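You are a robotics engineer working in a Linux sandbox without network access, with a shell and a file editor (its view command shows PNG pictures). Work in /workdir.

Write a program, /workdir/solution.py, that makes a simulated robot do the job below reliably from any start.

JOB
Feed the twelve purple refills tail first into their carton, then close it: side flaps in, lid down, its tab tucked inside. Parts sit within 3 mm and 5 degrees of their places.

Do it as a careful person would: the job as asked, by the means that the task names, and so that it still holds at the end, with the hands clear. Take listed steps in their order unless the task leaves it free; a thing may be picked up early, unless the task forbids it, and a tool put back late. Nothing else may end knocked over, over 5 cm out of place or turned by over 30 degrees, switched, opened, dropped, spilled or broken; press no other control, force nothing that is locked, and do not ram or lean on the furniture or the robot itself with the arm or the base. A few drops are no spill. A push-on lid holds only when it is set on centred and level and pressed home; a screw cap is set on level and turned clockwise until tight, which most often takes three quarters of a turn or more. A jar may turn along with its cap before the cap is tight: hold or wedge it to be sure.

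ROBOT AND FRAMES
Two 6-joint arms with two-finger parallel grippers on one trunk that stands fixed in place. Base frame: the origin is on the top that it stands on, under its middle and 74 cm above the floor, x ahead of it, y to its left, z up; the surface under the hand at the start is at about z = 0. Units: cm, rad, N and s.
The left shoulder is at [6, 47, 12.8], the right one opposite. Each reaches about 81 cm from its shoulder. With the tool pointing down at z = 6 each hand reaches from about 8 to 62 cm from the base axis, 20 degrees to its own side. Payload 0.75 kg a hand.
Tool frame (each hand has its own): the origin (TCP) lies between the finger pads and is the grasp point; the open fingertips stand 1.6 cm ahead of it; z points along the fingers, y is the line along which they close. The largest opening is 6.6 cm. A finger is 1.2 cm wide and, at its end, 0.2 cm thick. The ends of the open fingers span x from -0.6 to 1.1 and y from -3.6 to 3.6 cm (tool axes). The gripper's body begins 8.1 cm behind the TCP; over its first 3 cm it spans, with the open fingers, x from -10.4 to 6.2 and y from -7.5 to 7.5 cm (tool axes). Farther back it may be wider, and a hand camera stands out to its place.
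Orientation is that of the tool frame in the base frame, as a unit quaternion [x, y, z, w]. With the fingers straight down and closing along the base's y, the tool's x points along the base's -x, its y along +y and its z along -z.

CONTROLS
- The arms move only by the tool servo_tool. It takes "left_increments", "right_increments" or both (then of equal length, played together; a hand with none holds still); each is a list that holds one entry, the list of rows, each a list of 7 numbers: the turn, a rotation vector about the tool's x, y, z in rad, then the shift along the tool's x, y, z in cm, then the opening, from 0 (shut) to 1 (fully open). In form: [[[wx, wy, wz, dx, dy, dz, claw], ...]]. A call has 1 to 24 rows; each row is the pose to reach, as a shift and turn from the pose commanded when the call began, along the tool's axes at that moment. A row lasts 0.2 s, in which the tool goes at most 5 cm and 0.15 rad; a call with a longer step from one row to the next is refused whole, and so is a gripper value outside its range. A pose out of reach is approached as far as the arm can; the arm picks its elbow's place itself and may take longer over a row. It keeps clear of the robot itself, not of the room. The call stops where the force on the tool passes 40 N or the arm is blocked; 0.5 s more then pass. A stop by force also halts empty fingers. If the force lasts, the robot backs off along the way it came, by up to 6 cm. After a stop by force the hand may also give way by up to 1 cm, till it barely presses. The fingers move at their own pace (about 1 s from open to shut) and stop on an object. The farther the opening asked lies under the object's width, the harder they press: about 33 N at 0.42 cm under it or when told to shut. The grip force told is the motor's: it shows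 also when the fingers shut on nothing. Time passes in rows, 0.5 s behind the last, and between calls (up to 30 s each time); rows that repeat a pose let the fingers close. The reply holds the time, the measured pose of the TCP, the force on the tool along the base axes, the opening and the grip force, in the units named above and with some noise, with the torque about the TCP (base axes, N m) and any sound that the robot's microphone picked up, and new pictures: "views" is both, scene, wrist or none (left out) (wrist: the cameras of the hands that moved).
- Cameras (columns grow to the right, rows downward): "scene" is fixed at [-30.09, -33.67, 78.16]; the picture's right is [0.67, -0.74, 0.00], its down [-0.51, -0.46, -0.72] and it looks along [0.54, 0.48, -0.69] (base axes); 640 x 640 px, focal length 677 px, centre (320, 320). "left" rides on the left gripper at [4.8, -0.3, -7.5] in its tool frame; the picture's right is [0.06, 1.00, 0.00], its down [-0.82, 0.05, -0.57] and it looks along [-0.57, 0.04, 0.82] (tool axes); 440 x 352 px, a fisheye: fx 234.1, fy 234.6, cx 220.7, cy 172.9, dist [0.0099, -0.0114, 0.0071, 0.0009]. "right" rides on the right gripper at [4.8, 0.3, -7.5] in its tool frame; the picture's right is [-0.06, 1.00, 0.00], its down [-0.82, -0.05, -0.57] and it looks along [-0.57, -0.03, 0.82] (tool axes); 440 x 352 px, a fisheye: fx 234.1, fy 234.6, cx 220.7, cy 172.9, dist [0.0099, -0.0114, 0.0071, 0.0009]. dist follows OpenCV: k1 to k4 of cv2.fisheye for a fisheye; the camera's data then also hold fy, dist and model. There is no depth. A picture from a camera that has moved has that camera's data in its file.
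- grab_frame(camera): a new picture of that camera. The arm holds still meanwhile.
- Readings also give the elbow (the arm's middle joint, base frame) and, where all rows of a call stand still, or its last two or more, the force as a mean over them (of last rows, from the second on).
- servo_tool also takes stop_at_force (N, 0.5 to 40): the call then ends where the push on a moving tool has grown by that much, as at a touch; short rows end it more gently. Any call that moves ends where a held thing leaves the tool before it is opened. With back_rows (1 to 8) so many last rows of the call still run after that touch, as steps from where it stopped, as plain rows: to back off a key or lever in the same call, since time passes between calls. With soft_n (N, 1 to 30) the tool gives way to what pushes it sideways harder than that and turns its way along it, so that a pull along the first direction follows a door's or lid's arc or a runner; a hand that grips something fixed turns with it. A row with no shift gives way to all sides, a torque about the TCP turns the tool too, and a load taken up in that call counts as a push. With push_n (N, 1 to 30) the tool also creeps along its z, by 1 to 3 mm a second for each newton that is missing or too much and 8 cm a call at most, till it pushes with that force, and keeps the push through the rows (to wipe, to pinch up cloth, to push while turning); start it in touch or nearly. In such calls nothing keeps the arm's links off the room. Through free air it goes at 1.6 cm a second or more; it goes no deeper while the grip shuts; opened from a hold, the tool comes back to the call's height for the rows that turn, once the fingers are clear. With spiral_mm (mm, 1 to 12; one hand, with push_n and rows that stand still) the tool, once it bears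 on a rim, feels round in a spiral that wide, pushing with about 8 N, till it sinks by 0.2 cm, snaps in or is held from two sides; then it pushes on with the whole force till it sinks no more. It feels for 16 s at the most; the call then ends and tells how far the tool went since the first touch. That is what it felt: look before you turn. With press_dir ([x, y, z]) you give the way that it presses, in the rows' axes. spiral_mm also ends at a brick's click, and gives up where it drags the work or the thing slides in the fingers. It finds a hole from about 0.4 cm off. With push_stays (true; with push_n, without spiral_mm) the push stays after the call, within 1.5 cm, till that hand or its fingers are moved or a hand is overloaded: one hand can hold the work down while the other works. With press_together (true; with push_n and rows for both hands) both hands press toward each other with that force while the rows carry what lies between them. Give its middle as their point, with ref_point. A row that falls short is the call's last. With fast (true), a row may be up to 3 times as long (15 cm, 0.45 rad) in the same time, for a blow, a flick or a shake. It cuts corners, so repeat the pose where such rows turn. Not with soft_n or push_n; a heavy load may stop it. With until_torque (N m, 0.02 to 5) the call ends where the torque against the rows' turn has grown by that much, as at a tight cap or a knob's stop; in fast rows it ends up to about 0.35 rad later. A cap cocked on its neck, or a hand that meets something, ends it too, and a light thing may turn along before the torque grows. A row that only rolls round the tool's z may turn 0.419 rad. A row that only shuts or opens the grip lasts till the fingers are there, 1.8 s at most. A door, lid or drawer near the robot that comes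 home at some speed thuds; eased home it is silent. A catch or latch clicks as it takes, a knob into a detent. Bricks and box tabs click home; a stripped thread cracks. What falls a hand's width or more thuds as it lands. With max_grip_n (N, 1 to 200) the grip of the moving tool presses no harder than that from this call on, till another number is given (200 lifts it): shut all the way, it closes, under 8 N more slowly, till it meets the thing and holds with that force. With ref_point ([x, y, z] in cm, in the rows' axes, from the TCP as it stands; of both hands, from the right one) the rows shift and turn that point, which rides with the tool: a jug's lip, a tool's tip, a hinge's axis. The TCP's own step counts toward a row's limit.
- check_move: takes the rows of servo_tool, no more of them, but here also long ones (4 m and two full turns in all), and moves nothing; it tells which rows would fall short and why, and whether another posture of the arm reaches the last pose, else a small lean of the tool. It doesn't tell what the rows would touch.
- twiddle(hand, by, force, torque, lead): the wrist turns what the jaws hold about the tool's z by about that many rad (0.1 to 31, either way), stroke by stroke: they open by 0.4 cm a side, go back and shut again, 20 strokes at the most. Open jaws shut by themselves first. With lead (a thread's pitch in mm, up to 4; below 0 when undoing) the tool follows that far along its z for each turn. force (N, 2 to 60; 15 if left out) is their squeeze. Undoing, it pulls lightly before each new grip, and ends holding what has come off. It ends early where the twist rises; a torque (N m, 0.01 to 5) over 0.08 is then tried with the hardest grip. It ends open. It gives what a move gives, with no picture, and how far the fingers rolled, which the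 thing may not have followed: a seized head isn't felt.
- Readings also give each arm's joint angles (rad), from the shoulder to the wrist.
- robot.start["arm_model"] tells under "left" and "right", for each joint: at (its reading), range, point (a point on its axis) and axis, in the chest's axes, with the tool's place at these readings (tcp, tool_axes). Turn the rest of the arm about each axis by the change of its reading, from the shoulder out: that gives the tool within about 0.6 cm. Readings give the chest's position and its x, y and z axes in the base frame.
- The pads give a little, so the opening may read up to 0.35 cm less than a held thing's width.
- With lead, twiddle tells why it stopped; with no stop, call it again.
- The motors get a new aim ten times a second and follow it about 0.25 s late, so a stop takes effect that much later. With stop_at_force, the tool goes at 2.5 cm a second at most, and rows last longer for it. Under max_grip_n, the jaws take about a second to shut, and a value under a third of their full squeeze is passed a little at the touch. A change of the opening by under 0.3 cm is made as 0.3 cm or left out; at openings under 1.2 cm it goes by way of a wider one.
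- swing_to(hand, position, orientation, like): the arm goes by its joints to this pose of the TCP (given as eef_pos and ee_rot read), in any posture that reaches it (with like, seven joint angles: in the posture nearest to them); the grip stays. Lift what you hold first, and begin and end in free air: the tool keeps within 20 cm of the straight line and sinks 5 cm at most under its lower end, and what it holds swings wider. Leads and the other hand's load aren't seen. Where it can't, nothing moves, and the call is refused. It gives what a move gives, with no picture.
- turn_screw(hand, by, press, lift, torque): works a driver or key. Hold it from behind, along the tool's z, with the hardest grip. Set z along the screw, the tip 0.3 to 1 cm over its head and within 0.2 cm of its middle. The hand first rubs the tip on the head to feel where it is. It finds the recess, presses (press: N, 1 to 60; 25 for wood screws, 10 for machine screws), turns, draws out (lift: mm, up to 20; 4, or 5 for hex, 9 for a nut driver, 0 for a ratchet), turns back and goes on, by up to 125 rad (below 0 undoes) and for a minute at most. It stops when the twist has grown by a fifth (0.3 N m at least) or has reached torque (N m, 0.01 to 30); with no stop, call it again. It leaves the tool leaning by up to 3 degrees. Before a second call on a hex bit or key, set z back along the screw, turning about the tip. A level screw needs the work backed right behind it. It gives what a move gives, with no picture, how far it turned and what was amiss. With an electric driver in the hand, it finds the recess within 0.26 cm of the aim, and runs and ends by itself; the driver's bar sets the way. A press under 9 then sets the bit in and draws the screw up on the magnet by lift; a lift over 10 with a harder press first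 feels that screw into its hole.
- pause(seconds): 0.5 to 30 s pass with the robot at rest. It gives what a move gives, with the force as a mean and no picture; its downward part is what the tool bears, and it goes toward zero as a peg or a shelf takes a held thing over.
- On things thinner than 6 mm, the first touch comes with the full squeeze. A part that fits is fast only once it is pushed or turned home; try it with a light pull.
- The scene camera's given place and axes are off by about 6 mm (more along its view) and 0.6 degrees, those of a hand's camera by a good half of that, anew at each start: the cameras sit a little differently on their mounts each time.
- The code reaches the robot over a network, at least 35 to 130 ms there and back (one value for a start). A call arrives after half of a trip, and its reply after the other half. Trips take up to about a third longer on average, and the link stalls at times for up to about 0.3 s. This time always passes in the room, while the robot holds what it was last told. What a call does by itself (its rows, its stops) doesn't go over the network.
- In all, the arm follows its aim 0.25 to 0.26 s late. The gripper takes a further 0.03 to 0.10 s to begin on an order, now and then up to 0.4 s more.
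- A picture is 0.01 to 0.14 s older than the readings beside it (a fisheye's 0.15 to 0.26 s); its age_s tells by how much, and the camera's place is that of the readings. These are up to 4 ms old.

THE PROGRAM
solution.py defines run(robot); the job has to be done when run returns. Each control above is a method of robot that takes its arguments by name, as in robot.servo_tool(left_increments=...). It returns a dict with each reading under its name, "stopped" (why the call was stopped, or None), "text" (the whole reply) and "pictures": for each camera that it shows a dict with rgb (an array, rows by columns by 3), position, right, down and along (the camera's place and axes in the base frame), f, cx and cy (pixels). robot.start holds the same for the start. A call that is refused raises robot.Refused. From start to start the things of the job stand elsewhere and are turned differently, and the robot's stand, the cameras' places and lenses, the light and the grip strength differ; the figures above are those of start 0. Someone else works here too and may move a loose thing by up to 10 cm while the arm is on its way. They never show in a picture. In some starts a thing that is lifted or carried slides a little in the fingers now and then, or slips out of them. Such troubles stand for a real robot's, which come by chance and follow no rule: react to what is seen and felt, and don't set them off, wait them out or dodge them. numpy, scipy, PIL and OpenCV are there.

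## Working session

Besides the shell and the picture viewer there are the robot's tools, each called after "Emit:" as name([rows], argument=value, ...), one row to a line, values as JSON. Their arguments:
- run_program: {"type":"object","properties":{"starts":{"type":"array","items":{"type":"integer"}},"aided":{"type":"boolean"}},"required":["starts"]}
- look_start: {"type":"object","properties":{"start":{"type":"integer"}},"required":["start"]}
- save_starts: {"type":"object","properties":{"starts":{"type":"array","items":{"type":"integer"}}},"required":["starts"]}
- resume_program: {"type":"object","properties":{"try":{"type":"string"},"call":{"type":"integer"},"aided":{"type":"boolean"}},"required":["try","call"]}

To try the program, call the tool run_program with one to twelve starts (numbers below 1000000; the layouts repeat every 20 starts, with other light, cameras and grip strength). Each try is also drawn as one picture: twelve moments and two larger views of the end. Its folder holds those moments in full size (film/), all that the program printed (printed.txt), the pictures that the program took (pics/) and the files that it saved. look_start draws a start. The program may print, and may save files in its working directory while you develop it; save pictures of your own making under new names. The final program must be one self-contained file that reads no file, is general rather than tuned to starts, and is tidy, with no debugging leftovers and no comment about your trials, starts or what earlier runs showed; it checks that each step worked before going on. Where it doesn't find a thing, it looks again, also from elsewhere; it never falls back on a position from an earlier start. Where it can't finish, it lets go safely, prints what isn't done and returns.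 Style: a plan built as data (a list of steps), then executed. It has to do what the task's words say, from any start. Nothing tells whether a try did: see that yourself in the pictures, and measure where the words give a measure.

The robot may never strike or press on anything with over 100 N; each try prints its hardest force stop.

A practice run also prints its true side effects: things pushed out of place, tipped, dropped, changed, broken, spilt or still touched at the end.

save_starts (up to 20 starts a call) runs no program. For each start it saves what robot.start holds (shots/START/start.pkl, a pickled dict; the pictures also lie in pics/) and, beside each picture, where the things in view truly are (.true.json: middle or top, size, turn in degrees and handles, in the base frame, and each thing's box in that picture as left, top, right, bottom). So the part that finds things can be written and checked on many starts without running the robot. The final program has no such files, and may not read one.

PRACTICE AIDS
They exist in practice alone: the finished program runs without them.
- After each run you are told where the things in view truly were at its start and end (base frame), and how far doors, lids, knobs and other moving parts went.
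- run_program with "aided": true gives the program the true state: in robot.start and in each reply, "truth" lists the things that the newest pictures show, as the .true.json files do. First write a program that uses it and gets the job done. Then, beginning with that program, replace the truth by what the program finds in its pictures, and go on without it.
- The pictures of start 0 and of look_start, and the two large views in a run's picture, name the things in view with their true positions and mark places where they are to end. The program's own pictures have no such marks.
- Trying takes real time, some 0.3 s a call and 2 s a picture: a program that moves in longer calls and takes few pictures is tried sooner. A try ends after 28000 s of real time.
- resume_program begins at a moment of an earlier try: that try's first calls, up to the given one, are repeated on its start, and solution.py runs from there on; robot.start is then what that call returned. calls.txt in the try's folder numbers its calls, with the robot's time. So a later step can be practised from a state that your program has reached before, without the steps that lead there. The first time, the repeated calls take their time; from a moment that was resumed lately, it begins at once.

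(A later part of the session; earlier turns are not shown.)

```bash
cd /workdir; python3 fs.py held runs/053* | cut -c1-200
```

```text
053_start1021
   held l [ 1.16 -1.2   3.64] [0.17 0.21] corner 19.29 lef 124 lid 122.7 rig 118 tuc 12 [ 2.4 -0.1] ['1.2,-1.2,12.6|90+72']
  open  t0.2,-0.1 L 1.5,1.3|89-1 R 
  3  t-0.1,-0.1 L 1.7,1.3|87-1 R 
   held r [0.96 1.14 3.77] [ 0.24 -0.11] corner 19.07 lef 124 lid 132.3 rig 118.3 tuc 12 [2.  0.1] ['1.0,1.2,12.7|90+26']
  open  t-0.0,0.1 L 1.8,1.2|87+0 R 1.0,1.2|+1
  4  t-0.1,0.1 L 1.7,1.2|87-1 R 0.9,1.2|+175
   held l [ 0.45 -1.28  3.84] [0.23 0.29] corner 19.22 lef 124 lid 131.1 rig 118.3 tuc 12 [ 2.  -0.1] ['0.5,-1.2,12.8|90-57']
  open  t-0.1,-0.1 L 1.7,1.3|87-1 0.5,1.2|-1 R 1.5,1.1|87-4
  5  t-0.1,-0.1 L 1.7,1.3|87-1 0.5,1.2|-1 R 1.5,1.1|87-4
   held r [0.26 1.15 4.06] [ 0.05 -0.06] corner 19.38 lef 124 lid 130.9 rig 124.6 tuc 12 [2. 0.] ['0.2,1.2,13.0|90-44']
  open  t-0.1,0.0 L 1.7,1.3|87-1 0.4,1.1|+178 R 1.5,1.1|87-5 0.2,1.3|+177
  6  t-0.1,0.0 L 1.7,1.3|87-1 0.5,1.1|+178 R 1.5,1.1|87-5 0.2,1.3|-3
   held l [-0.18 -1.19  3.86] [0.11 0.09] corner 19.27 lef 124 lid 130.6 rig 124.6 tuc 12 [ 2.  -0.1] ['-0.2,-1.2,12.9|90+65']
  open  t-0.1,-0.1 L 1.7,1.3|87-1 1.1,1.2|86-1 -0.2,1.3|-6 R 1.5,1.0|87-4 0.2,1.2|-7
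  7  t-0.1,-0.1 L 1.7,1.3|87-1 1.1,1.2|86-1 -0.2,1.3|-6 R 1.5,1.0|87-4 0.2,1.2|-7
   held r [-0.5   1.23  3.28] [ 0.01 -0.1 ] corner 19.20 lef 124 lid 130.2 rig 124.6 tuc 12 [2.1 0.1] ['-0.5,1.2,12.2|90+67']
  open c0.0,0.1 t-0.0,0.1 L 1.1,1.1|86-1 0.1,1.2|88+0 R 1.6,1.2|87-4 0.9,1.3|86-3 -0.5,1.3|+5
  8 c0.0,0.1 t-0.0,0.1 L 1.1,1.1|86-1 0.1,1.2|88+0 R 1.6,1.2|87-4 0.9,1.3|86-3 -0.5,1.3|+5
   held l [-0.96 -1.22  3.77] [ 0.14 -0.03] corner 19.23 lef 124 lid 130 rig 124.6 tuc 12 [ 2.1 -0.1] ['-1.0,-1.3,12.8|90+15']
  open  t-0.0,-0.1 L 1.8,1.3|87+0 1.2,1.2|86-1 0.2,1.3|88+0 -1.0,1.3|-1 R 1.6,1.0|87-4 0.9,1.1|86-3 -0.5,1.1|-28
  9  t-0.0,-0.1 L 1.8,1.3|87+0 1.2,1.2|86-1 0.2,1.3|88+0 -1.1,1.3|-180 R 1.6,1.0|87-4 0.9,1.1|86-3 -0.5,1.1|-8
   held r [-1.18  1.15  3.68] [ 0.25 -0.45] corner 19.10 lef 124 lid 129.6 rig 124.6 tuc 12 [2.1 0.1] ['-1.2,1.1,12.7|90-37']
  open c0.0,0.0 t-0.2,0.0 L 1.1,1.1|87-1 0.6,1.2|86+1 -0.1,1.2|84+0 R 1.5,1.2|87-4 0.9,1.2|86-3 0.3,1.2|85-3 -1.1,1.1|89-8
  10 c0.0,0.0 t-0.0,0.1 L 1.2,1.1|86+0 0.7,1.2|85+1 0.0,1.2|84+1 R 1.6,1.2|87-2 1.0,1.3|86-3 0.3,1.2|84-2 -1.2,1.2|89-5
   held l [-1.57 -1.14  5.12] [0.02 0.02] corner 20.55 lef 124.1 lid 129 rig 126.6 tuc 12 [ 2.  -0.1] ['-1.6,-1.2,14.1|90+69']
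  open  t-0.1,-0.1 L 1.8,1.3|88-1 1.1,1.2|86-1 0.6,1.3|85+0 -0.1,1.3|84-1 -0.7,1.2|83+5 R 1.5,1.1|87-3 0.9,1.1|86-3 0.3,1.1|84-3 -0.3,1.0|83-6
  11  t-0.1,-0.1 L 1.8,1.3|88-1 1.1,1.2|86-1 0.6,1.3|85+0 -0.1,1.3|84-1 -0.7,1.2|83+5 R 1.5,1.1|87-3 0.9,1.1|86-3 0.3,1.1|84-3 -0.3,1.0|83-6
   held r [-1.86  1.12  4.84] [0.17 0.21] corner 20.20 lef 124.1 lid 128.6 rig 126.7 tuc 12 [2.1 0.1] ['-1.9,1.1,13.8|90+60']
  open c0.0,0.1 t-0.0,0.1 L 1.2,1.1|86-1 0.7,1.2|85+0 0.0,1.2|83-1 -0.6,1.1|83+4 R 1.6,1.3|87+2 1.0,1.3|86-3 0.4,1.2|84-2 -0.2,1.1|83-5 -0.9,1.0|83-6
  12 c0.0,0.1 t-0.0,0.1 L 1.2,1.1|86-1 0.7,1.2|85+0 0.0,1.2|83-1 -0.6,1.1|83+4 R 1.6,1.3|87+2 1.0,1.3|86-3 0.4,1.2|84-2 -0.2,1.1|83-5 -0.9,1.0|83-6
  end c0.0,0.1 t-0.0,0.1 L 1.2,1.1|86-1 0.7,1.2|85+0 0.0,1.2|83-1 -0.6,1.1|83+4 R 1.6,1.3|87+2 1.0,1.3|86-3 0.4,1.2|84-2 -0.2,1.1|83-5 -0.9,1.0|83-6
  end c0.0,0.1 t-0.0,0.1 L 1.2,1.1|86-1 0.7,1.2|85+0 0.0,1.2|83-1 -0.6,1.1|83+4 R 1.6,1.3|87+2 1.0,1.3|86-3 0.4,1.2|84-2 -0.2,1.1|83-5 -0.9,1.0|83-6Traceback (most recent call last):
  File "/workdir/fs.py", line 15, in <module>
    J=[json.loads(l) for l in open(d+'/truth.txt')]; print(d[5:])
                              ~~~~^^^^^^^^^^^^^^^^
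FileNotFoundError: [Errno 2] No such file or directory: 'runs/053_start3013/truth.txt'
```

```bash
cd /workdir; ls; ls src runs | head -120; wc -l src/*.py; cat mk.sh
```

```text
__pycache__
ba.pkl
ba.py
cl.sh
dev
dump.py
fs.py
hs.py
ik.py
lib.py
mk.sh
mont.py
ob2.py
obs.py
ov.py
pics
runs
shots
show.py
solution.py
src
src_old1
src_old2
src_old3
st.sh
start0
t1.py
t10.py
t11.py
t12.py
t13.py
t14.py
t15.py
t16.py
t17.py
t18.py
t19.py
t2.py
t20.py
t21.py
t22.py
t23.py
t24.py
t25.py
t26.py
t27.py
t28.py
t29.py
t3.py
t30.py
t31.py
t32.py
t33.py
t34.py
t35.py
t36.py
t37.py
t38.py
t39.py
t4.py
t40.py
t5.py
t6.py
t7.py
t8.py
t9.py
v
runs:
002_start1
003_start0
004_start0
005_start0
006_start0
007_start0
008_start0
009_start0
009_start1
009_start3
010_start1
011_start0
012_start0
013_start0
014_start0
014_start1
014_start2
015_start0
015_start1
016_start0
017_start0
018_start0
018_start5
019_start0
019_start6
020_start0
021_start0
021_start6
022_start0
022_start3
022_start7
023_start0
024_start0
025_start0
026_start0
027_start0
028_start0
029_start0
030_start0
031_start0
031_start7
032_start1
032_start7
032_start8
033_start1
034_start1
035_start1
036_start1
037_start1
038_start1
039_start12
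039_start15
039_start2
039_start4
039_start6
039_start9
040_start12
040_start4
040_start9
041_start100
041_start123
041_start245
041_start367
041_start510
041_start633
041_start757
041_start896
042_start633
043_start100
043_start123
043_start367
043_start510
043_start633
043_start896
044_start633
045_start1021
045_start1142
045_start1263
045_start1384
045_start1505
045_start1626
045_start1747
045_start1868
045_start1989
045_start2110
045_start2231
045_start2352
046_start1989
047_start1021
048_start1626
048_start1747
048_start3013
048_start3136
049_start3013
049_start3136
050_start3013
051_start3013
052_start1021
052_start1384
052_start3013
053_start1021
053_start3013

src:
a_geo.py
b_board.py
c_arm.py
closure_ok.txt
d_job.py
e10.py
e11.py
e12.py
e13.py
e14.py
e15.py
e16.py
e17.py
e18.py
e19.py
   126 src/a_geo.py
   193 src/b_board.py
   318 src/c_arm.py
   420 src/d_job.py
    54 src/e10.py
    17 src/e11.py
    42 src/e12.py
    19 src/e13.py
    58 src/e14.py
    59 src/e15.py
     9 src/e16.py
    17 src/e17.py
    18 src/e18.py
    12 src/e19.py
    16 src/e20.py
    15 src/e21.py
    19 src/e22.py
    58 src/e23.py
    85 src/e24.py
    23 src/e25.py
    22 src/e26.py
    13 src/e27.py
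    79 src/e28.py
    10 src/e29.py
     1 src/e30.py
     9 src/e31.py
     1 src/e32.py
    16 src/e33.py
    16 src/e34.py
    45 src/e35.py
    56 src/e36.py
    45 src/e5.py
    29 src/e7.py
    34 src/e8.py
    19 src/e9.py
     1 src/s_state.py
    34 src/y_close.py
    20 src/y_fill.py
   114 src/z_dbg.py
  2142 total
#!/bin/sh
cd /workdir/src; cat "$@" > ../solution.py
```

```bash
cd /workdir; cat src/a_geo.py src/b_board.py
```

```text
"""Feeds twelve refills into their carton and closes it.

All poses are given in the frame of the work board: its origin is on the table under the carton,
x points to the lid's hinge, y along the racks, z up. Lengths are in cm.
"""
import copy
from collections import namedtuple
from contextlib import suppress

import cv2
import numpy as np
from scipy.linalg import block_diag
from scipy.ndimage import map_coordinates
from scipy.spatial.distance import cdist
from scipy.spatial.transform import Rotation

# ---------------------------------------------------------------- geometry


def unit(v):
    return np.asarray(v, float) / np.linalg.norm(v)


def turn(rotvec):
    return cv2.Rodrigues(np.asarray(rotvec, float))[0]


def turn_of(R):
    return Rotation.from_matrix(R).as_rotvec()


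def axes(z, x):
    z = unit(z)
    x = unit(np.asarray(x, float) - z * np.dot(x, z))
    return np.stack([x, np.cross(z, x), z], 1)


class Camera:
    """A pinhole or fisheye camera at position p with axes R (right, down, along)."""

    def __init__(self, picture):
        self.rgb = picture["rgb"]
        self.p = np.array(picture["position"], float)
        self.R = axes(picture["along"], picture["right"])
        self.f = np.array([picture["f"], picture.get("fy", picture["f"])], float)
        self.c = np.array([picture["cx"], picture["cy"]], float)
        self.k = np.array(picture["dist"], float) if picture.get("model") == "fisheye" else None

    def at(self, p, R):
        other = copy.copy(self)
        other.p, other.R = p, R
        return other

    def nudged(self, step):
        return self.at(self.p + step[:3], turn(step[3:]) @ self.R)

    def _bulge(self, angle):
        return np.polyval([*self.k[::-1], 1], angle * angle)

    def project(self, points):
        q = (np.asarray(points, float) - self.p) @ self.R
        if self.k is None:
            return q[..., :2] / q[..., 2:] * self.f + self.c
        r = np.linalg.norm(q[..., :2], axis=-1, keepdims=True) + 1e-12
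        angle = np.arctan2(r, q[..., 2:])
        return q[..., :2] / r * angle * self._bulge(angle) * self.f + self.c

    def rays(self, pixels):
        m = (np.asarray(pixels, float) - self.c) / self.f
        if self.k is None:
            d = np.concatenate([m, np.ones_like(m[..., :1])], -1)
        else:
            r = np.linalg.norm(m, axis=-1, keepdims=True) + 1e-12
            angle = r
            for _ in range(5):
                angle = r / self._bulge(angle)
            d = np.concatenate([m / r * np.sin(angle), np.cos(angle)], -1)
        return d @ self.R.T / np.linalg.norm(d, axis=-1, keepdims=True)

    def normals(self, points, tangents):
        """Pixels of points on edges, the edges' normals there, and their pixels per cm."""
        uv = self.project(points)
        t = (self.project(points + 0.02 * tangents) - uv) / 0.02
        scale = np.linalg.norm(t, axis=1) + 1e-9
        return uv, np.stack([-t[:, 1], t[:, 0]], 1) / scale[:, None], scale

    def slopes(self, points, normals):
        """How far points move along their normals in the picture as the camera is nudged."""
        uv = self.project(points)
        return np.stack([((self.nudged(e * 1e-4).project(points) - uv) * normals).sum(1) / 1e-4
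                         for e in np.eye(6)], 1)


def sample(image, uv):
    return map_coordinates(image, [uv[..., 1], uv[..., 0]], order=1, mode="nearest")


def blurred(image, sigma=0.7):
    return cv2.GaussianBlur(image.astype(np.float32), (0, 0), sigma)


def warmth(rgb):
    """Red less blue: high on wood, low on the mat."""
    image = blurred(rgb)
    return image[..., 0] - image[..., 2]


def steepest_rise(image, uv, normals, reach):
    """Offset along each normal of the steepest rise of the image, and its height."""
    s = np.arange(-reach - 1, reach + 1.01, 0.5)
    profile = sample(image, uv[:, None] + s[None, :, None] * normals[:, None])
    rise, s = profile[:, 4:] - profile[:, :-4], s[2:-2]
    j = np.clip((rise * (1 - 0.3 * (s / reach) ** 2)).argmax(1), 1, len(s) - 2)
    a, b, c = (rise[np.arange(len(j)), j + i] for i in (-1, 0, 1))
    return s[j] + 0.5 * np.clip(0.5 * (a - c) / np.minimum(a - 2 * b + c, -1e-6), -1, 1), b


def robust_step(slopes, offsets, scale, stiffness, strain):
    """The step that explains the offsets, outliers aside, against a prior already off by strain."""
    step = np.zeros(slopes.shape[1])
    for _ in range(8):
        w = 1 / (1 + ((offsets - slopes @ step) / scale) ** 2)
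        step = np.linalg.solve(slopes.T @ (slopes * w[:, None]) + stiffness,
                               slopes.T @ (w * offsets) - stiffness @ strain)
    return step, offsets - slopes @ step


# ---------------------------------------------------------------- the work board

RIM, HALF_X, HALF_Y = 20.1, 2.27, 2.63     # the carton's mouth
FLOOR = 1.5                                # the carton's floor
FLAP, LID, TAB = 1.85, 4.1, 1.3            # lengths from the creases
LENGTH, WIDTH, SLOT_FOOT = 18.0, 2.7, 1.3  # a refill, and where its tail stands in a rack
SLOTS = [(x, side * y) for y in (22.5, 18.0, 13.5) for x in (-4.0, 4.0) for side in (1, -1)]

# The mat, the carton's holder and the four racks, as pairs of opposite corners.
BLOCKS = np.array([((-8.37, -26.86, 0.829), (8.37, 26.86, 0.83)),
                   ((-3.83, -4.22, 0.83), (3.83, 4.22, 6.97))]
                  + [((x - 1.62, y - 7.21, 0.83), (x + 1.62, y + 7.21, 6.02))
                     for x in (-4, 4) for y in (-18, 18)])
CARTON = [((-2.5, -2.85, 6), (2.5, 2.85, 20.2)), ((-2.1, -3.7, 20), (2.3, 3.7, 22)),
          ((2, -2.8, 20), (3.4, 2.8, 22.5)), ((3, -2.8, 21.5), (5.3, 2.8, 25))]
EDGE_NOISE = 1.5                           # px, allowing for errors that neighbours share
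EDGE_BIAS = 0.48                           # px by which wood bleeds into the mat


def block_edges(step):
    """Points along all edges of the blocks, their directions and their blocks' numbers."""
    rows = []
    for i, (low, high) in enumerate(BLOCKS):
        for a in range(3):
            u, v = (a + 1) % 3, (a + 2) % 3
            n = max(1, int((high[a] - low[a]) / step))
            for pu in (low[u], high[u]):
                for pv in (low[v], high[v]):
                    part = np.zeros((n, 7))
                    part[:, a] = low[a] + (high[a] - low[a]) * (np.arange(n) + 0.5) / n
                    part[:, u], part[:, v], part[:, 3 + a], part[:, 6] = pu, pv, 1, i
                    rows.append(part)
    rows = np.concatenate(rows)
    return rows[:, :3], rows[:, 3:6], rows[:, 6].astype(int)


EDGES = block_edges(0.6)


def first_hit(origin, rays, boxes):
    """The number of the box that each ray meets first (-1: none), and the distance."""
    d = np.where(abs(rays) < 1e-9, 1e-9, rays)[:, None, :]
    a, b = (boxes[None, :, 0] - origin) / d, (boxes[None, :, 1] - origin) / d
    near, far = np.minimum(a, b).max(-1), np.maximum(a, b).min(-1)
    t = np.where((near < far) & (near > 0), near, 1e3)
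    return np.where(t.min(1) < 1e3, t.argmin(1), -1), t.min(1)


def solids(slots):
    """The blocks and all that stands on them and may hide them."""
    refills = [((x - 0.3, y - 1.45, 6), (x + 0.3, y + 1.45, 19.4)) for x, y in slots]
    return np.concatenate([BLOCKS, np.array(CARTON + refills, float)])


def outline(camera, slots, free):
    """Edge points at which wood borders on the mat in this view, with normals toward the wood."""
    points, tangents, block = EDGES
    low, high = BLOCKS[block, 0], BLOCKS[block, 1]
    facing = ((points <= low + 1e-6) & (camera.p < low)) | ((points >= high - 1e-6) & (camera.p > high))
    uv, n, scale = camera.normals(points, tangents)
    keep = np.where(block == 0, points[:, 2] >= high[:, 2] - 1e-6, facing.sum(1) == 1)
    keep &= ((points - camera.p) @ camera.R[:, 2] > 1) & (scale > 0.6)
    keep &= ((uv > 4) & (uv < np.array(free.shape[::-1]) - 5)).all(1) & (sample(free, uv) > 0.5)
    points, uv, n, block, facing = points[keep], uv[keep], n[keep], block[keep], facing[keep]
    ahead, behind = (first_hit(camera.p, camera.rays(uv + s * n), solids(slots))[0] for s in (2.5, -2.5))
    keep = (ahead == 0) != (behind == 0)
    keep &= np.where(ahead == 0, behind, ahead) == np.where(block == 0, -1, block)
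    n = n * np.where(ahead == 0, -1, 1)[:, None]
    inward = camera.rays(uv + 2 * n)
    beside = camera.p + inward * first_hit(camera.p, inward, BLOCKS)[1][:, None]
    keep &= (block == 0) | ((abs(beside - points) * facing).sum(1) < 0.01)
    return points[keep], uv[keep], n[keep]


def contrast(image, free, uv, normals, gap):
    """Mean rise of the image across many candidate outlines at once."""
    def pick(source, q):
        return source[np.clip(q[..., 1] + 0.5, 0, source.shape[0] - 1).astype(int),
                      np.clip(q[..., 0] + 0.5, 0, source.shape[1] - 1).astype(int)]
    rise = pick(image, uv + gap * normals) - pick(image, uv - gap * normals)
    limit = 0.5 * np.ptp(np.percentile(image, [10, 90]))
    return (np.clip(rise, -limit, limit) * pick(free, uv)).mean(-1)


def aim(camera, slots, free, span):
    """Turns the camera, by up to span degrees about each axis, onto the board's outline."""
    points, uv, n = (a[::2] for a in outline(camera, slots, np.ones_like(free)))
    if len(points) < 20:
        return camera
    steps = np.radians(np.arange(-span, span + 0.01, 1.0))
    grid = np.array([(a, b, c) for a in steps for b in steps for c in steps[::2]])
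    flow = np.stack([(camera.nudged(np.r_[0, 0, 0, camera.R @ e * 0.02]).project(points) - uv) / 0.02
                     for e in np.eye(3)], -1)
    score = contrast(blurred(warmth(camera.rgb), 1.5), free, uv + np.einsum("nij,gj->gni", flow, grid), n, 3)
    return camera.nudged(np.r_[0, 0, 0, camera.R @ grid[score.argmax()]])


def fit_board(camera, slots, free, prior, stiffness):
    """The camera laid onto the outline, the share of it that matches, and how firmly it holds."""
    image = warmth(camera.rgb)
    for reach in (8, 5, 3, 2, 2, 2):
        points, uv, n = outline(camera, slots, free)
        if len(points) < 40:
            return camera, 0.0, None
        offset, rise = steepest_rise(image, uv, n, reach)
        good = rise > max(2.0, 0.25 * np.percentile(rise, 75))
        strain = np.r_[camera.p - prior.p, turn_of(camera.R @ prior.R.T)]
        slopes = camera.slopes(points[good], n[good])
        step, rest = robust_step(slopes, offset[good] - EDGE_BIAS, max(0.5, reach / 4), stiffness, strain)
        camera = camera.nudged(step)
    slopes = slopes[abs(rest) < 0.7]
    return camera, len(slopes) / len(points), slopes.T @ slopes


def find_board(camera, slots, known=None):
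    """The scene camera placed in the board's frame, or None. Known is where it was placed last."""
    free = np.ones(camera.rgb.shape[:2], np.float32)
    image = blurred(warmth(camera.rgb), 2.5)
    middle = np.array([24.0, 0, 0])
    shifts = np.array([(x, y, 0) for x in np.arange(-16, 16.1) for y in np.arange(-20, 20.1)])
    guesses = []
    for yaw in np.radians(np.arange(-30, 31, 3)):
        R = turn([0, 0, yaw])
        view = camera.at(R.T @ (camera.p - middle), R.T @ camera.R)
        points, _, n = (a[::2] for a in outline(view, slots, free))
        if len(points) > 20:
            score = contrast(image, free, view.project(points + (shifts @ R)[:, None]), n, 4)
            guesses.append((score.max(), view.at(view.p - shifts[score.argmax()] @ R, view.R)))
    views = [view for _, view in sorted(guesses, key=lambda guess: -guess[0])[:3]]
    if known is not None:
        views.append(camera.at(known.p, known.R))
    fits = [fit_board(view, slots, free, view, np.diag([0.1] * 3 + [30.0] * 3)) for view in views]
    view, match, _ = max(fits, key=lambda fit: fit[1], default=(None, 0, None))
    return view if match > 0.45 else None


def board_frame(camera, view):
    """The board's origin and axes in the base frame, from one camera placed in both frames."""
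    R = camera.R @ view.R.T
    origin = camera.p - R @ view.p
    ray = unit(origin - camera.p)
    return origin - ray * origin[2] / ray[2], turn([0, 0, turn_of(R)[2]])


def colours(camera, points):
    """The picture's colours at a grid of points."""
    uv = camera.project(points).astype(np.float32)
    return cv2.remap(blurred(camera.rgb, 0.6), uv[..., 0], uv[..., 1], cv2.INTER_LINEAR)


def swing_of(view, head, up):
    """The turn about x by which a refill hangs out of line, from its stripes; None where none shows."""
    angles = np.radians(np.arange(-15, 15.01, 0.25))
    down, across = np.meshgrid(np.arange(5, 17, 0.15), np.arange(-2.2, 2.21, 0.1), indexing="ij")
    stripes = []
    for angle in angles:
        u = turn([angle, 0, 0]) @ up
        face = np.log(colours(view, head - down[..., None] * u + across[..., None] * np.cross(u, [1, 0, 0])) + 8)
        stripes.append(abs(np.median(np.diff(face, axis=1), axis=0)).sum() / 3)
    return angles[np.argmax(stripes)] if max(stripes) > 1.4 else None


def at_rim(x, y):
    return np.stack(np.broadcast_arrays(x, y, RIM), -1)


def patch(camera, xs, ys):
    """The colour of a rectangle at the height of the rim, relative to that of the mat."""
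    here, mat = (np.median(colours(camera, at_rim(np.linspace(*x, 8)[:, None], np.linspace(*y, 8))), axis=(0, 1))
                 for x, y in ((xs, ys), ((-0.5, 0.5), (4.8, 5.5))))
    return (here + 1) / (mat + 1)


def lid_angle(camera):
    """How far the lid stands open, in degrees. Seen from above, a raised lid widens from its hinge."""
    if patch(camera, (-1, 1.5), (-2, 1)).mean() < 1.7:
        return 90.0
    x = np.arange(-1.5, 2.1, 0.06)
    start, slope = (a.reshape(-1, 1) for a in np.meshgrid(np.arange(1.3, 3.2, 0.02), np.arange(-0.1, 0.6, 0.005)))
    y = start + slope * (HALF_X - x)
    width = widening = 0
    for side in (1, -1):
        inner, outer = (np.sqrt(colours(camera, at_rim(x, side * (y + gap)))) for gap in (-0.06, 0.06))
        best = np.linalg.norm((outer - inner).mean(1), axis=-1).argmax()
        width, widening = width + start[best, 0], widening + slope[best, 0]
    return np.degrees(np.arctan2(widening * (camera.p[2] - RIM), width + widening * (HALF_X - camera.p[0])))


def flap_shows(camera, side):
    """Whether, seen from above, plain card lies beside the mouth where the bluish mat should show."""
    red, _, blue = patch(camera, (0.6, 1.4), (3.25 * side, 3.5 * side))
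    return red > 1.14 * blue
```

```bash
cd /workdir; cat src/c_arm.py
```

```text
# ---------------------------------------------------------------- the arms

OPENING = 6.6
# A finger's outline as its hand's camera sees it, wide open, in the tool frame.
FINGER = np.array([[1.852, 5.299, -3.171], [0.858, 3.332, 1.637], [-0.105, 3.286, 1.532], [-2.067, 3.772, -4.5]])
TIP = np.array([-0.1, 0, 1.55])            # the lowest corner of the shut fingers
POSTURE = [0.8, -0.4, 0, 2.0, 0.5, 0.9, 2.3]
DEAD_BAND = np.array([4, 8, 5.5, 3.5, 3.5, 3.5]) * 1e-3   # rad that a joint trails its aim by friction
SAG = 1.0                  # by which a hand hangs under its aim


class Trouble(Exception):
    """A step could not be done."""


class Dropped(Trouble):
    """The refill has left the fingers."""


def fit_fingers(given, brightness):
    """A hand camera laid onto the outline of its open fingers, and the share of the worse one that matches."""
    points, tangents = [], []
    for side in (1, -1):
        corners = FINGER * [1, side, 1]
        for i, (first, last, count) in enumerate([(0.05, 0.92, 14), (0.25, 0.75, 5), (0.04, 0.95, 24)]):
            edge = corners[i + 1] - corners[i]
            points += [corners[i] + t * edge for t in np.linspace(first, last, count)]
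            tangents += [side * unit(edge)] * count
    points, tangents = np.array(points), np.array(tangents)
    stiffness = np.diag(1 / np.array([0.9, 0.9, 1.2, 0.0105, 0.0105, 0.0105]) ** 2)
    strain = np.zeros(6)
    for reach in (20, 12, 6, 3, 2):
        camera = given.nudged(strain)
        uv, n, _ = camera.normals(points, tangents)
        offset, rise = steepest_rise(np.sqrt(brightness), uv, n, reach)
        good = rise > 0.3 * np.median(rise)
        step, rest = robust_step(camera.slopes(points[good], n[good]), offset[good],
                                 max(0.5, reach / 5), stiffness, strain)
        strain = strain + step
    good[good] = abs(rest) < 0.7
    return given.nudged(strain), good.reshape(2, -1).mean(1).min()


def past_fingers(mount, width):
    """1 where a hand's camera sees past its own fingers, else 0."""
    height, breadth = mount.rgb.shape[:2]
    free = np.ones((height, breadth), np.uint8)
    for side, far in ((1, breadth + 50), (-1, -50)):
        a, b, c, d = (FINGER - [0, (OPENING - width) / 2, 0]) * [1, side, 1]
        uv = mount.project([a, (a + b) / 2, b, c, d, d + 0.45 * (d - c)])
        corners = np.vstack([[far, uv[0, 1] - 12], uv[0] - [0, 10], uv[1:],
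                             [uv[-1, 0], height + 50], [far, height + 50]])
        cv2.fillPoly(free, [np.round(corners).astype(np.int32)], 0)
    return cv2.erode(free, np.ones((9, 9), np.uint8)).astype(np.float32)


class Offsets:
    """How far a hand truly is from its readings (a shift and a turn, base frame).

    This is a smooth function of the hand's pose, learnt from all its pictures as a Gaussian
    process. The board may drift meanwhile; its age counts how far it may have done so.
    """

    SPREAD = np.diag(np.array([1.2, 1.2, 1.2, 0.05, 0.05, 0.05]) ** 2)
    DRIFT = np.diag(np.array([0.01, 0.01, 0, 0, 0, 0.0002]) ** 2)

    def __init__(self):
        self.seen, self.firmness, self.pull = np.zeros((0, 13)), [], []
        self.weights, self.gain = np.zeros(0), np.zeros((0, 0))

    @staticmethod
    def key(p, R, age):
        return np.r_[p / 40, R.ravel() / 1.8, age][None]

    def kernel(self, a, b):
        d = cdist(a[:, :12], b[:, :12])
        smooth = 1 + np.exp(-d * d / 2) + 0.003 * np.exp(-3 * d)
        return np.kron(smooth, self.SPREAD) + np.kron(np.minimum.outer(a[:, 12], b[:, 12]), self.DRIFT)

    def mean(self, key):
        return self.kernel(key, self.seen) @ self.weights

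    def doubt(self, key):
        k = self.kernel(key, self.seen)
        return self.kernel(key, key) - k @ self.gain @ k.T

    def learn(self, key, offset, firmness):
        """Takes in the offset that a picture gave when weighed against what was known."""
        self.pull.append(firmness @ offset + np.linalg.solve(self.doubt(key), offset - self.mean(key)))
        self.firmness.append(firmness)
        self.seen = np.vstack([self.seen, key])
        firm = block_diag(*self.firmness)
        inverse = np.linalg.inv(np.eye(len(firm)) + firm @ self.kernel(self.seen, self.seen))
        self.weights, self.gain = inverse @ np.concatenate(self.pull), inverse @ firm


class Arm:
    """One arm, steered in the board's frame. Its camera tells how far the readings are off."""

    def __init__(self, cell, name):
        self.cell, self.name = cell, name
        self.side = 1 if name == "left" else -1
        start = cell.robot.start
        self.model = {key: np.array(value) for key, value in start["arm_model"][name].items()}
        camera, (p, R) = Camera(start["pictures"][name]), self.reading()
        self.given = self.mount = camera.at(R.T @ (camera.p - p), R.T @ camera.R)
        self.brightest = blurred(camera.rgb).mean(2)
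        self.offsets = Offsets()
        self.aim, self.slack, self.opening = self.reading(), np.zeros(6), OPENING
        self.meant = None          # where the last move led, had nothing held the tool back
        self.load = None

    def reading(self):
        state = self.cell.state
        return (np.array(state[self.name + "_eef_pos"], float),
                Rotation.from_quat(state[self.name + "_ee_rot"]).as_matrix())

    def width(self):
        return self.cell.state[self.name + "_grip_width"]

    def joints(self):
        return np.array(self.cell.state[self.name + "_joint angles"], float)

    def pose(self):
        """Where the tool truly is on the board."""
        p, R = self.reading()
        offset = self.offsets.mean(Offsets.key(p, R, self.cell.age))
        return self.cell.axes.T @ (p + offset[:3] - self.cell.origin), self.cell.axes.T @ turn(offset[3:]) @ R

    def as_read(self, p, R):
        """What the readings are where the tool truly is at this pose on the board."""
        true = read = self.cell.origin + self.cell.axes @ p, self.cell.axes @ R
        for _ in range(3):
            offset = self.offsets.mean(Offsets.key(*read, self.cell.age))
            read = true[0] - offset[:3], turn(-offset[3:]) @ true[1]
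        return read

    def tilted(self, tilt, roll=0.0):
        """Fingers closing along x, leaning by tilt toward this arm, their ends swung to +x by roll."""
        s, c = np.sin(np.radians(tilt)), np.cos(np.radians(tilt))
        return turn([0, -np.radians(roll), 0]) @ axes([0, -self.side * s, -c], [0, -self.side * c, s])

    def jacobian(self, joints):
        model, R, t, lines = self.model, np.eye(3), np.zeros(3), []
        for axis, point, angle in zip(model["axis"], model["point"], joints - model["at"]):
            lines.append((R @ axis, R @ point + t))
            step = turn(axis * angle)
            t, R = t + R @ (point - step @ point), R @ step
        tcp = R @ model["tcp"] + t
        return np.array([np.r_[np.cross(a, tcp - o), a] for a, o in lines if a.any()]).T

    def aims(self, start, way, speed, least=1):
        """Aims that lead the tool from start (as read) along the way, each joint's friction allowed for."""
        joints = self.joints()
        driven = self.model["axis"].any(1)
        p, R = start
        lead, lead_turn, slack = self.aim[0] - p, self.aim[1] @ R.T, self.slack
        for goal, goal_R in (self.as_read(*pose) for pose in way):
            step = np.r_[goal - p, turn_of(goal_R @ R.T)]
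            count = max(least, int(max(np.linalg.norm(step[:3]) / speed, np.linalg.norm(step[3:]) / 0.1)) + 1)
            for _ in range(count):
                p, R = p + step[:3] / count, turn(step[3:] / count) @ R
                J = self.jacobian(joints)
                change = np.linalg.lstsq(J, step / count, rcond=1e-4)[0]
                joints[driven] += change
                slack = np.where(abs(change) * count > 0.001, DEAD_BAND * np.sign(change), slack)
                extra = J @ (slack - self.slack)
                yield p + lead + extra[:3], turn(extra[3:]) @ lead_turn @ R, slack

    def play(self, aims, openings=None, **options):
        """Sends the aims, with an opening in cm for each; False where card sliding off a finger cut that short."""
        steps = list(zip(aims, openings or [self.opening] * len(aims)))
        for i in range(0, len(steps), 24):
            p0, R0 = self.aim
            part = steps[i:i + 24]
            rows = [np.r_[turn_of(R0.T @ R), R0.T @ (p - p0), opening / OPENING].tolist() for (p, R, _), opening in part]
            stopped = self.cell.call("servo_tool", **{self.name + "_increments": [rows]}, **options)["stopped"]
            (p, R, self.slack), self.opening = part[-1]
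            self.aim = self.reading() if stopped else (p, R)
            if stopped:
                self.meant = self.pose()
                if "held thing" not in stopped:
                    raise Trouble(stopped)
                if self.load is not None:
                    raise Dropped("the refill has slipped out")
                arm = self.cell.arms["left" if "left hand" in stopped else "right"]
                arm.aim = p, R = arm.reading()
                arm.play([(p + [0, 0, SAG], R, arm.slack)] * 2)
                return False
        return True

    def move(self, *way, speed=2.5, opening=None, **options):
        """Goes through the poses (position, axes) at speed cm a row."""
        if opening is not None:
            self.opening = opening
        aims = list(self.aims(self.reading(), way, speed))
        self.meant = way[-1]
        if not self.play(aims + aims[-1:], **options):
            self.move(way[-1], speed=speed)

    def glide(self, pose, opening=0.0, pressing=False, **options):
        """Goes slowly to the pose, the opening in step. A pressing tool does not make up for its lag."""
        aims = list(self.aims(self.as_read(*self.meant) if pressing else self.reading(), [pose], 1.0, 6))
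        openings = np.linspace(self.opening, opening, len(aims) + 1)[1:].tolist()
        self.meant = pose
        if not self.play(aims + aims[-1:], openings + [opening], **options):
            self.move(pose, speed=0.5)

    def miss(self, pose):
        """How far the tool is from the pose, in cm, a turn counted at 15 cm from it."""
        p, R = self.pose()
        return max(np.linalg.norm(p - pose[0]), 15 * np.linalg.norm(turn_of(pose[1] @ R.T)))

    def settle(self, pose, within=0.12, tries=3):
        for _ in range(tries):
            if self.miss(pose) < within:
                break
            self.move(pose, speed=1.5)
        self.meant = pose

    def creep(self, point, goal):
        """Edges a point of the tool frame to an x and y by shoulder and elbow, which slip least."""
        for _ in range(16):
            p, R = self.pose()
            gap = goal - (p + R @ point)[:2]
            if abs(gap).max() < 0.07:
                break
            J = self.jacobian(self.joints())[:, [0, 2]]
            motion = self.cell.axes.T @ (J[:3] + np.cross(J[3:].T, self.reading()[1] @ point).T)
            change = np.linalg.solve(motion[:2], gap)
            change = np.where(abs(change) > 0.001, np.clip(change, -0.003, 0.003), 0)
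            slack = self.slack.copy()
            slack[[0, 2]] = np.where(change, DEAD_BAND[[0, 2]] * np.sign(change), slack[[0, 2]])
            step = J @ (change + 0.3 * (slack - self.slack)[[0, 2]])
            self.play([(self.aim[0] + step[:3], turn(step[3:]) @ self.aim[1], slack)] * 2)

    def grip(self, opening, rows=4, **options):
        self.opening = opening
        self.play([(*self.aim, self.slack)] * rows, **options)

    def swing(self, pose):
        p, R = self.as_read(*pose)
        self.cell.call("swing_to", hand=self.name, position=p.tolist(), like=POSTURE,
                       orientation=Rotation.from_matrix(R).as_quat().tolist())
        self.cell.call("pause", seconds=1)
        self.aim, self.slack = (p, R), np.zeros(6)

    def calibrate(self):
        """Finds how the camera sits on the hand. Only the fingers stay dark in all pictures."""
        self.brightest = np.maximum(self.brightest, blurred(self.camera().rgb).mean(2))
        self.mount, match = fit_fingers(self.given, self.brightest)
        if match < 0.7:
            raise Trouble(f"the {self.name} hand's camera does not make out its fingers")

    def camera(self):
        """A new picture, placed on the board by the readings."""
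        p, R = self.pose()
        return Camera(self.cell.picture(self.name)).at(p + R @ self.mount.p, R @ self.mount.R)

    def locate(self):
        """Corrects the readings by a picture of the board; returns the camera, or None."""
        cell, guess = self.cell, self.camera()
        p, R = self.reading()
        key, free = Offsets.key(p, R, cell.age), past_fingers(self.mount, self.width())
        to_nudge = np.kron(np.eye(2), cell.axes.T)
        to_nudge[:3, 3:] = cell.axes.T @ np.cross(np.eye(3), R @ self.mount.p).T
        doubt = to_nudge @ self.offsets.doubt(key) @ to_nudge.T
        span = min(9, int(np.degrees(3 * np.sqrt(doubt.diagonal()[3:].max()))))
        start = aim(guess, cell.slots, free, span) if span > 1 else guess
        camera, match, firmness = fit_board(start, cell.slots, free, guess, EDGE_NOISE ** 2 * np.linalg.inv(doubt))
        if match < 0.6:
            return None
        true_R = cell.axes @ camera.R @ self.mount.R.T
        offset = np.r_[cell.origin + cell.axes @ camera.p - true_R @ self.mount.p - p, turn_of(true_R @ R.T)]
        self.offsets.learn(key, offset, to_nudge.T @ firmness @ to_nudge / EDGE_NOISE ** 2)
        cell.age += 1
        return camera

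    def look(self):
        """Like locate, for places where the hand must not go on unless it has seen the board."""
        camera = self.locate() or self.locate()
        if camera is None:
            raise Trouble(f"the {self.name} hand's camera does not find the board")
        return camera


class Cell:
    """The robot, its newest readings and what is known of the board."""

    def __init__(self, robot):
        self.robot, self.state = robot, dict(robot.start)
        self.origin, self.axes, self.view = np.zeros(3), np.eye(3), None
        self.slots, self.age = list(SLOTS), 0
        self.arms = {name: Arm(self, name) for name in ("left", "right")}

    def call(self, control, **arguments):
        reply = getattr(self.robot, control)(**arguments)
        self.state.update(reply)
        return reply

    def picture(self, camera):
        return self.call("grab_frame", camera=camera)["pictures"][camera]

    def survey(self):
        """A new scene picture placed in the board's frame, which follows the board where that has moved."""
        camera, known = Camera(self.picture("scene")), self.view
        view = find_board(camera, self.slots, known)
        if view is None:
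            return known and camera.at(known.p, known.R)
        ends = np.array([[0, 22, 6], [0, -22, 6]])
        moved = known is not None and abs(view.project(ends) - known.project(ends)).max() > 2.5
        if known is None or moved:
            self.view, (self.origin, self.axes) = view, board_frame(camera, view)
        if moved:
            self.age += 2500
            raise Trouble("the board has moved")
        return view
```

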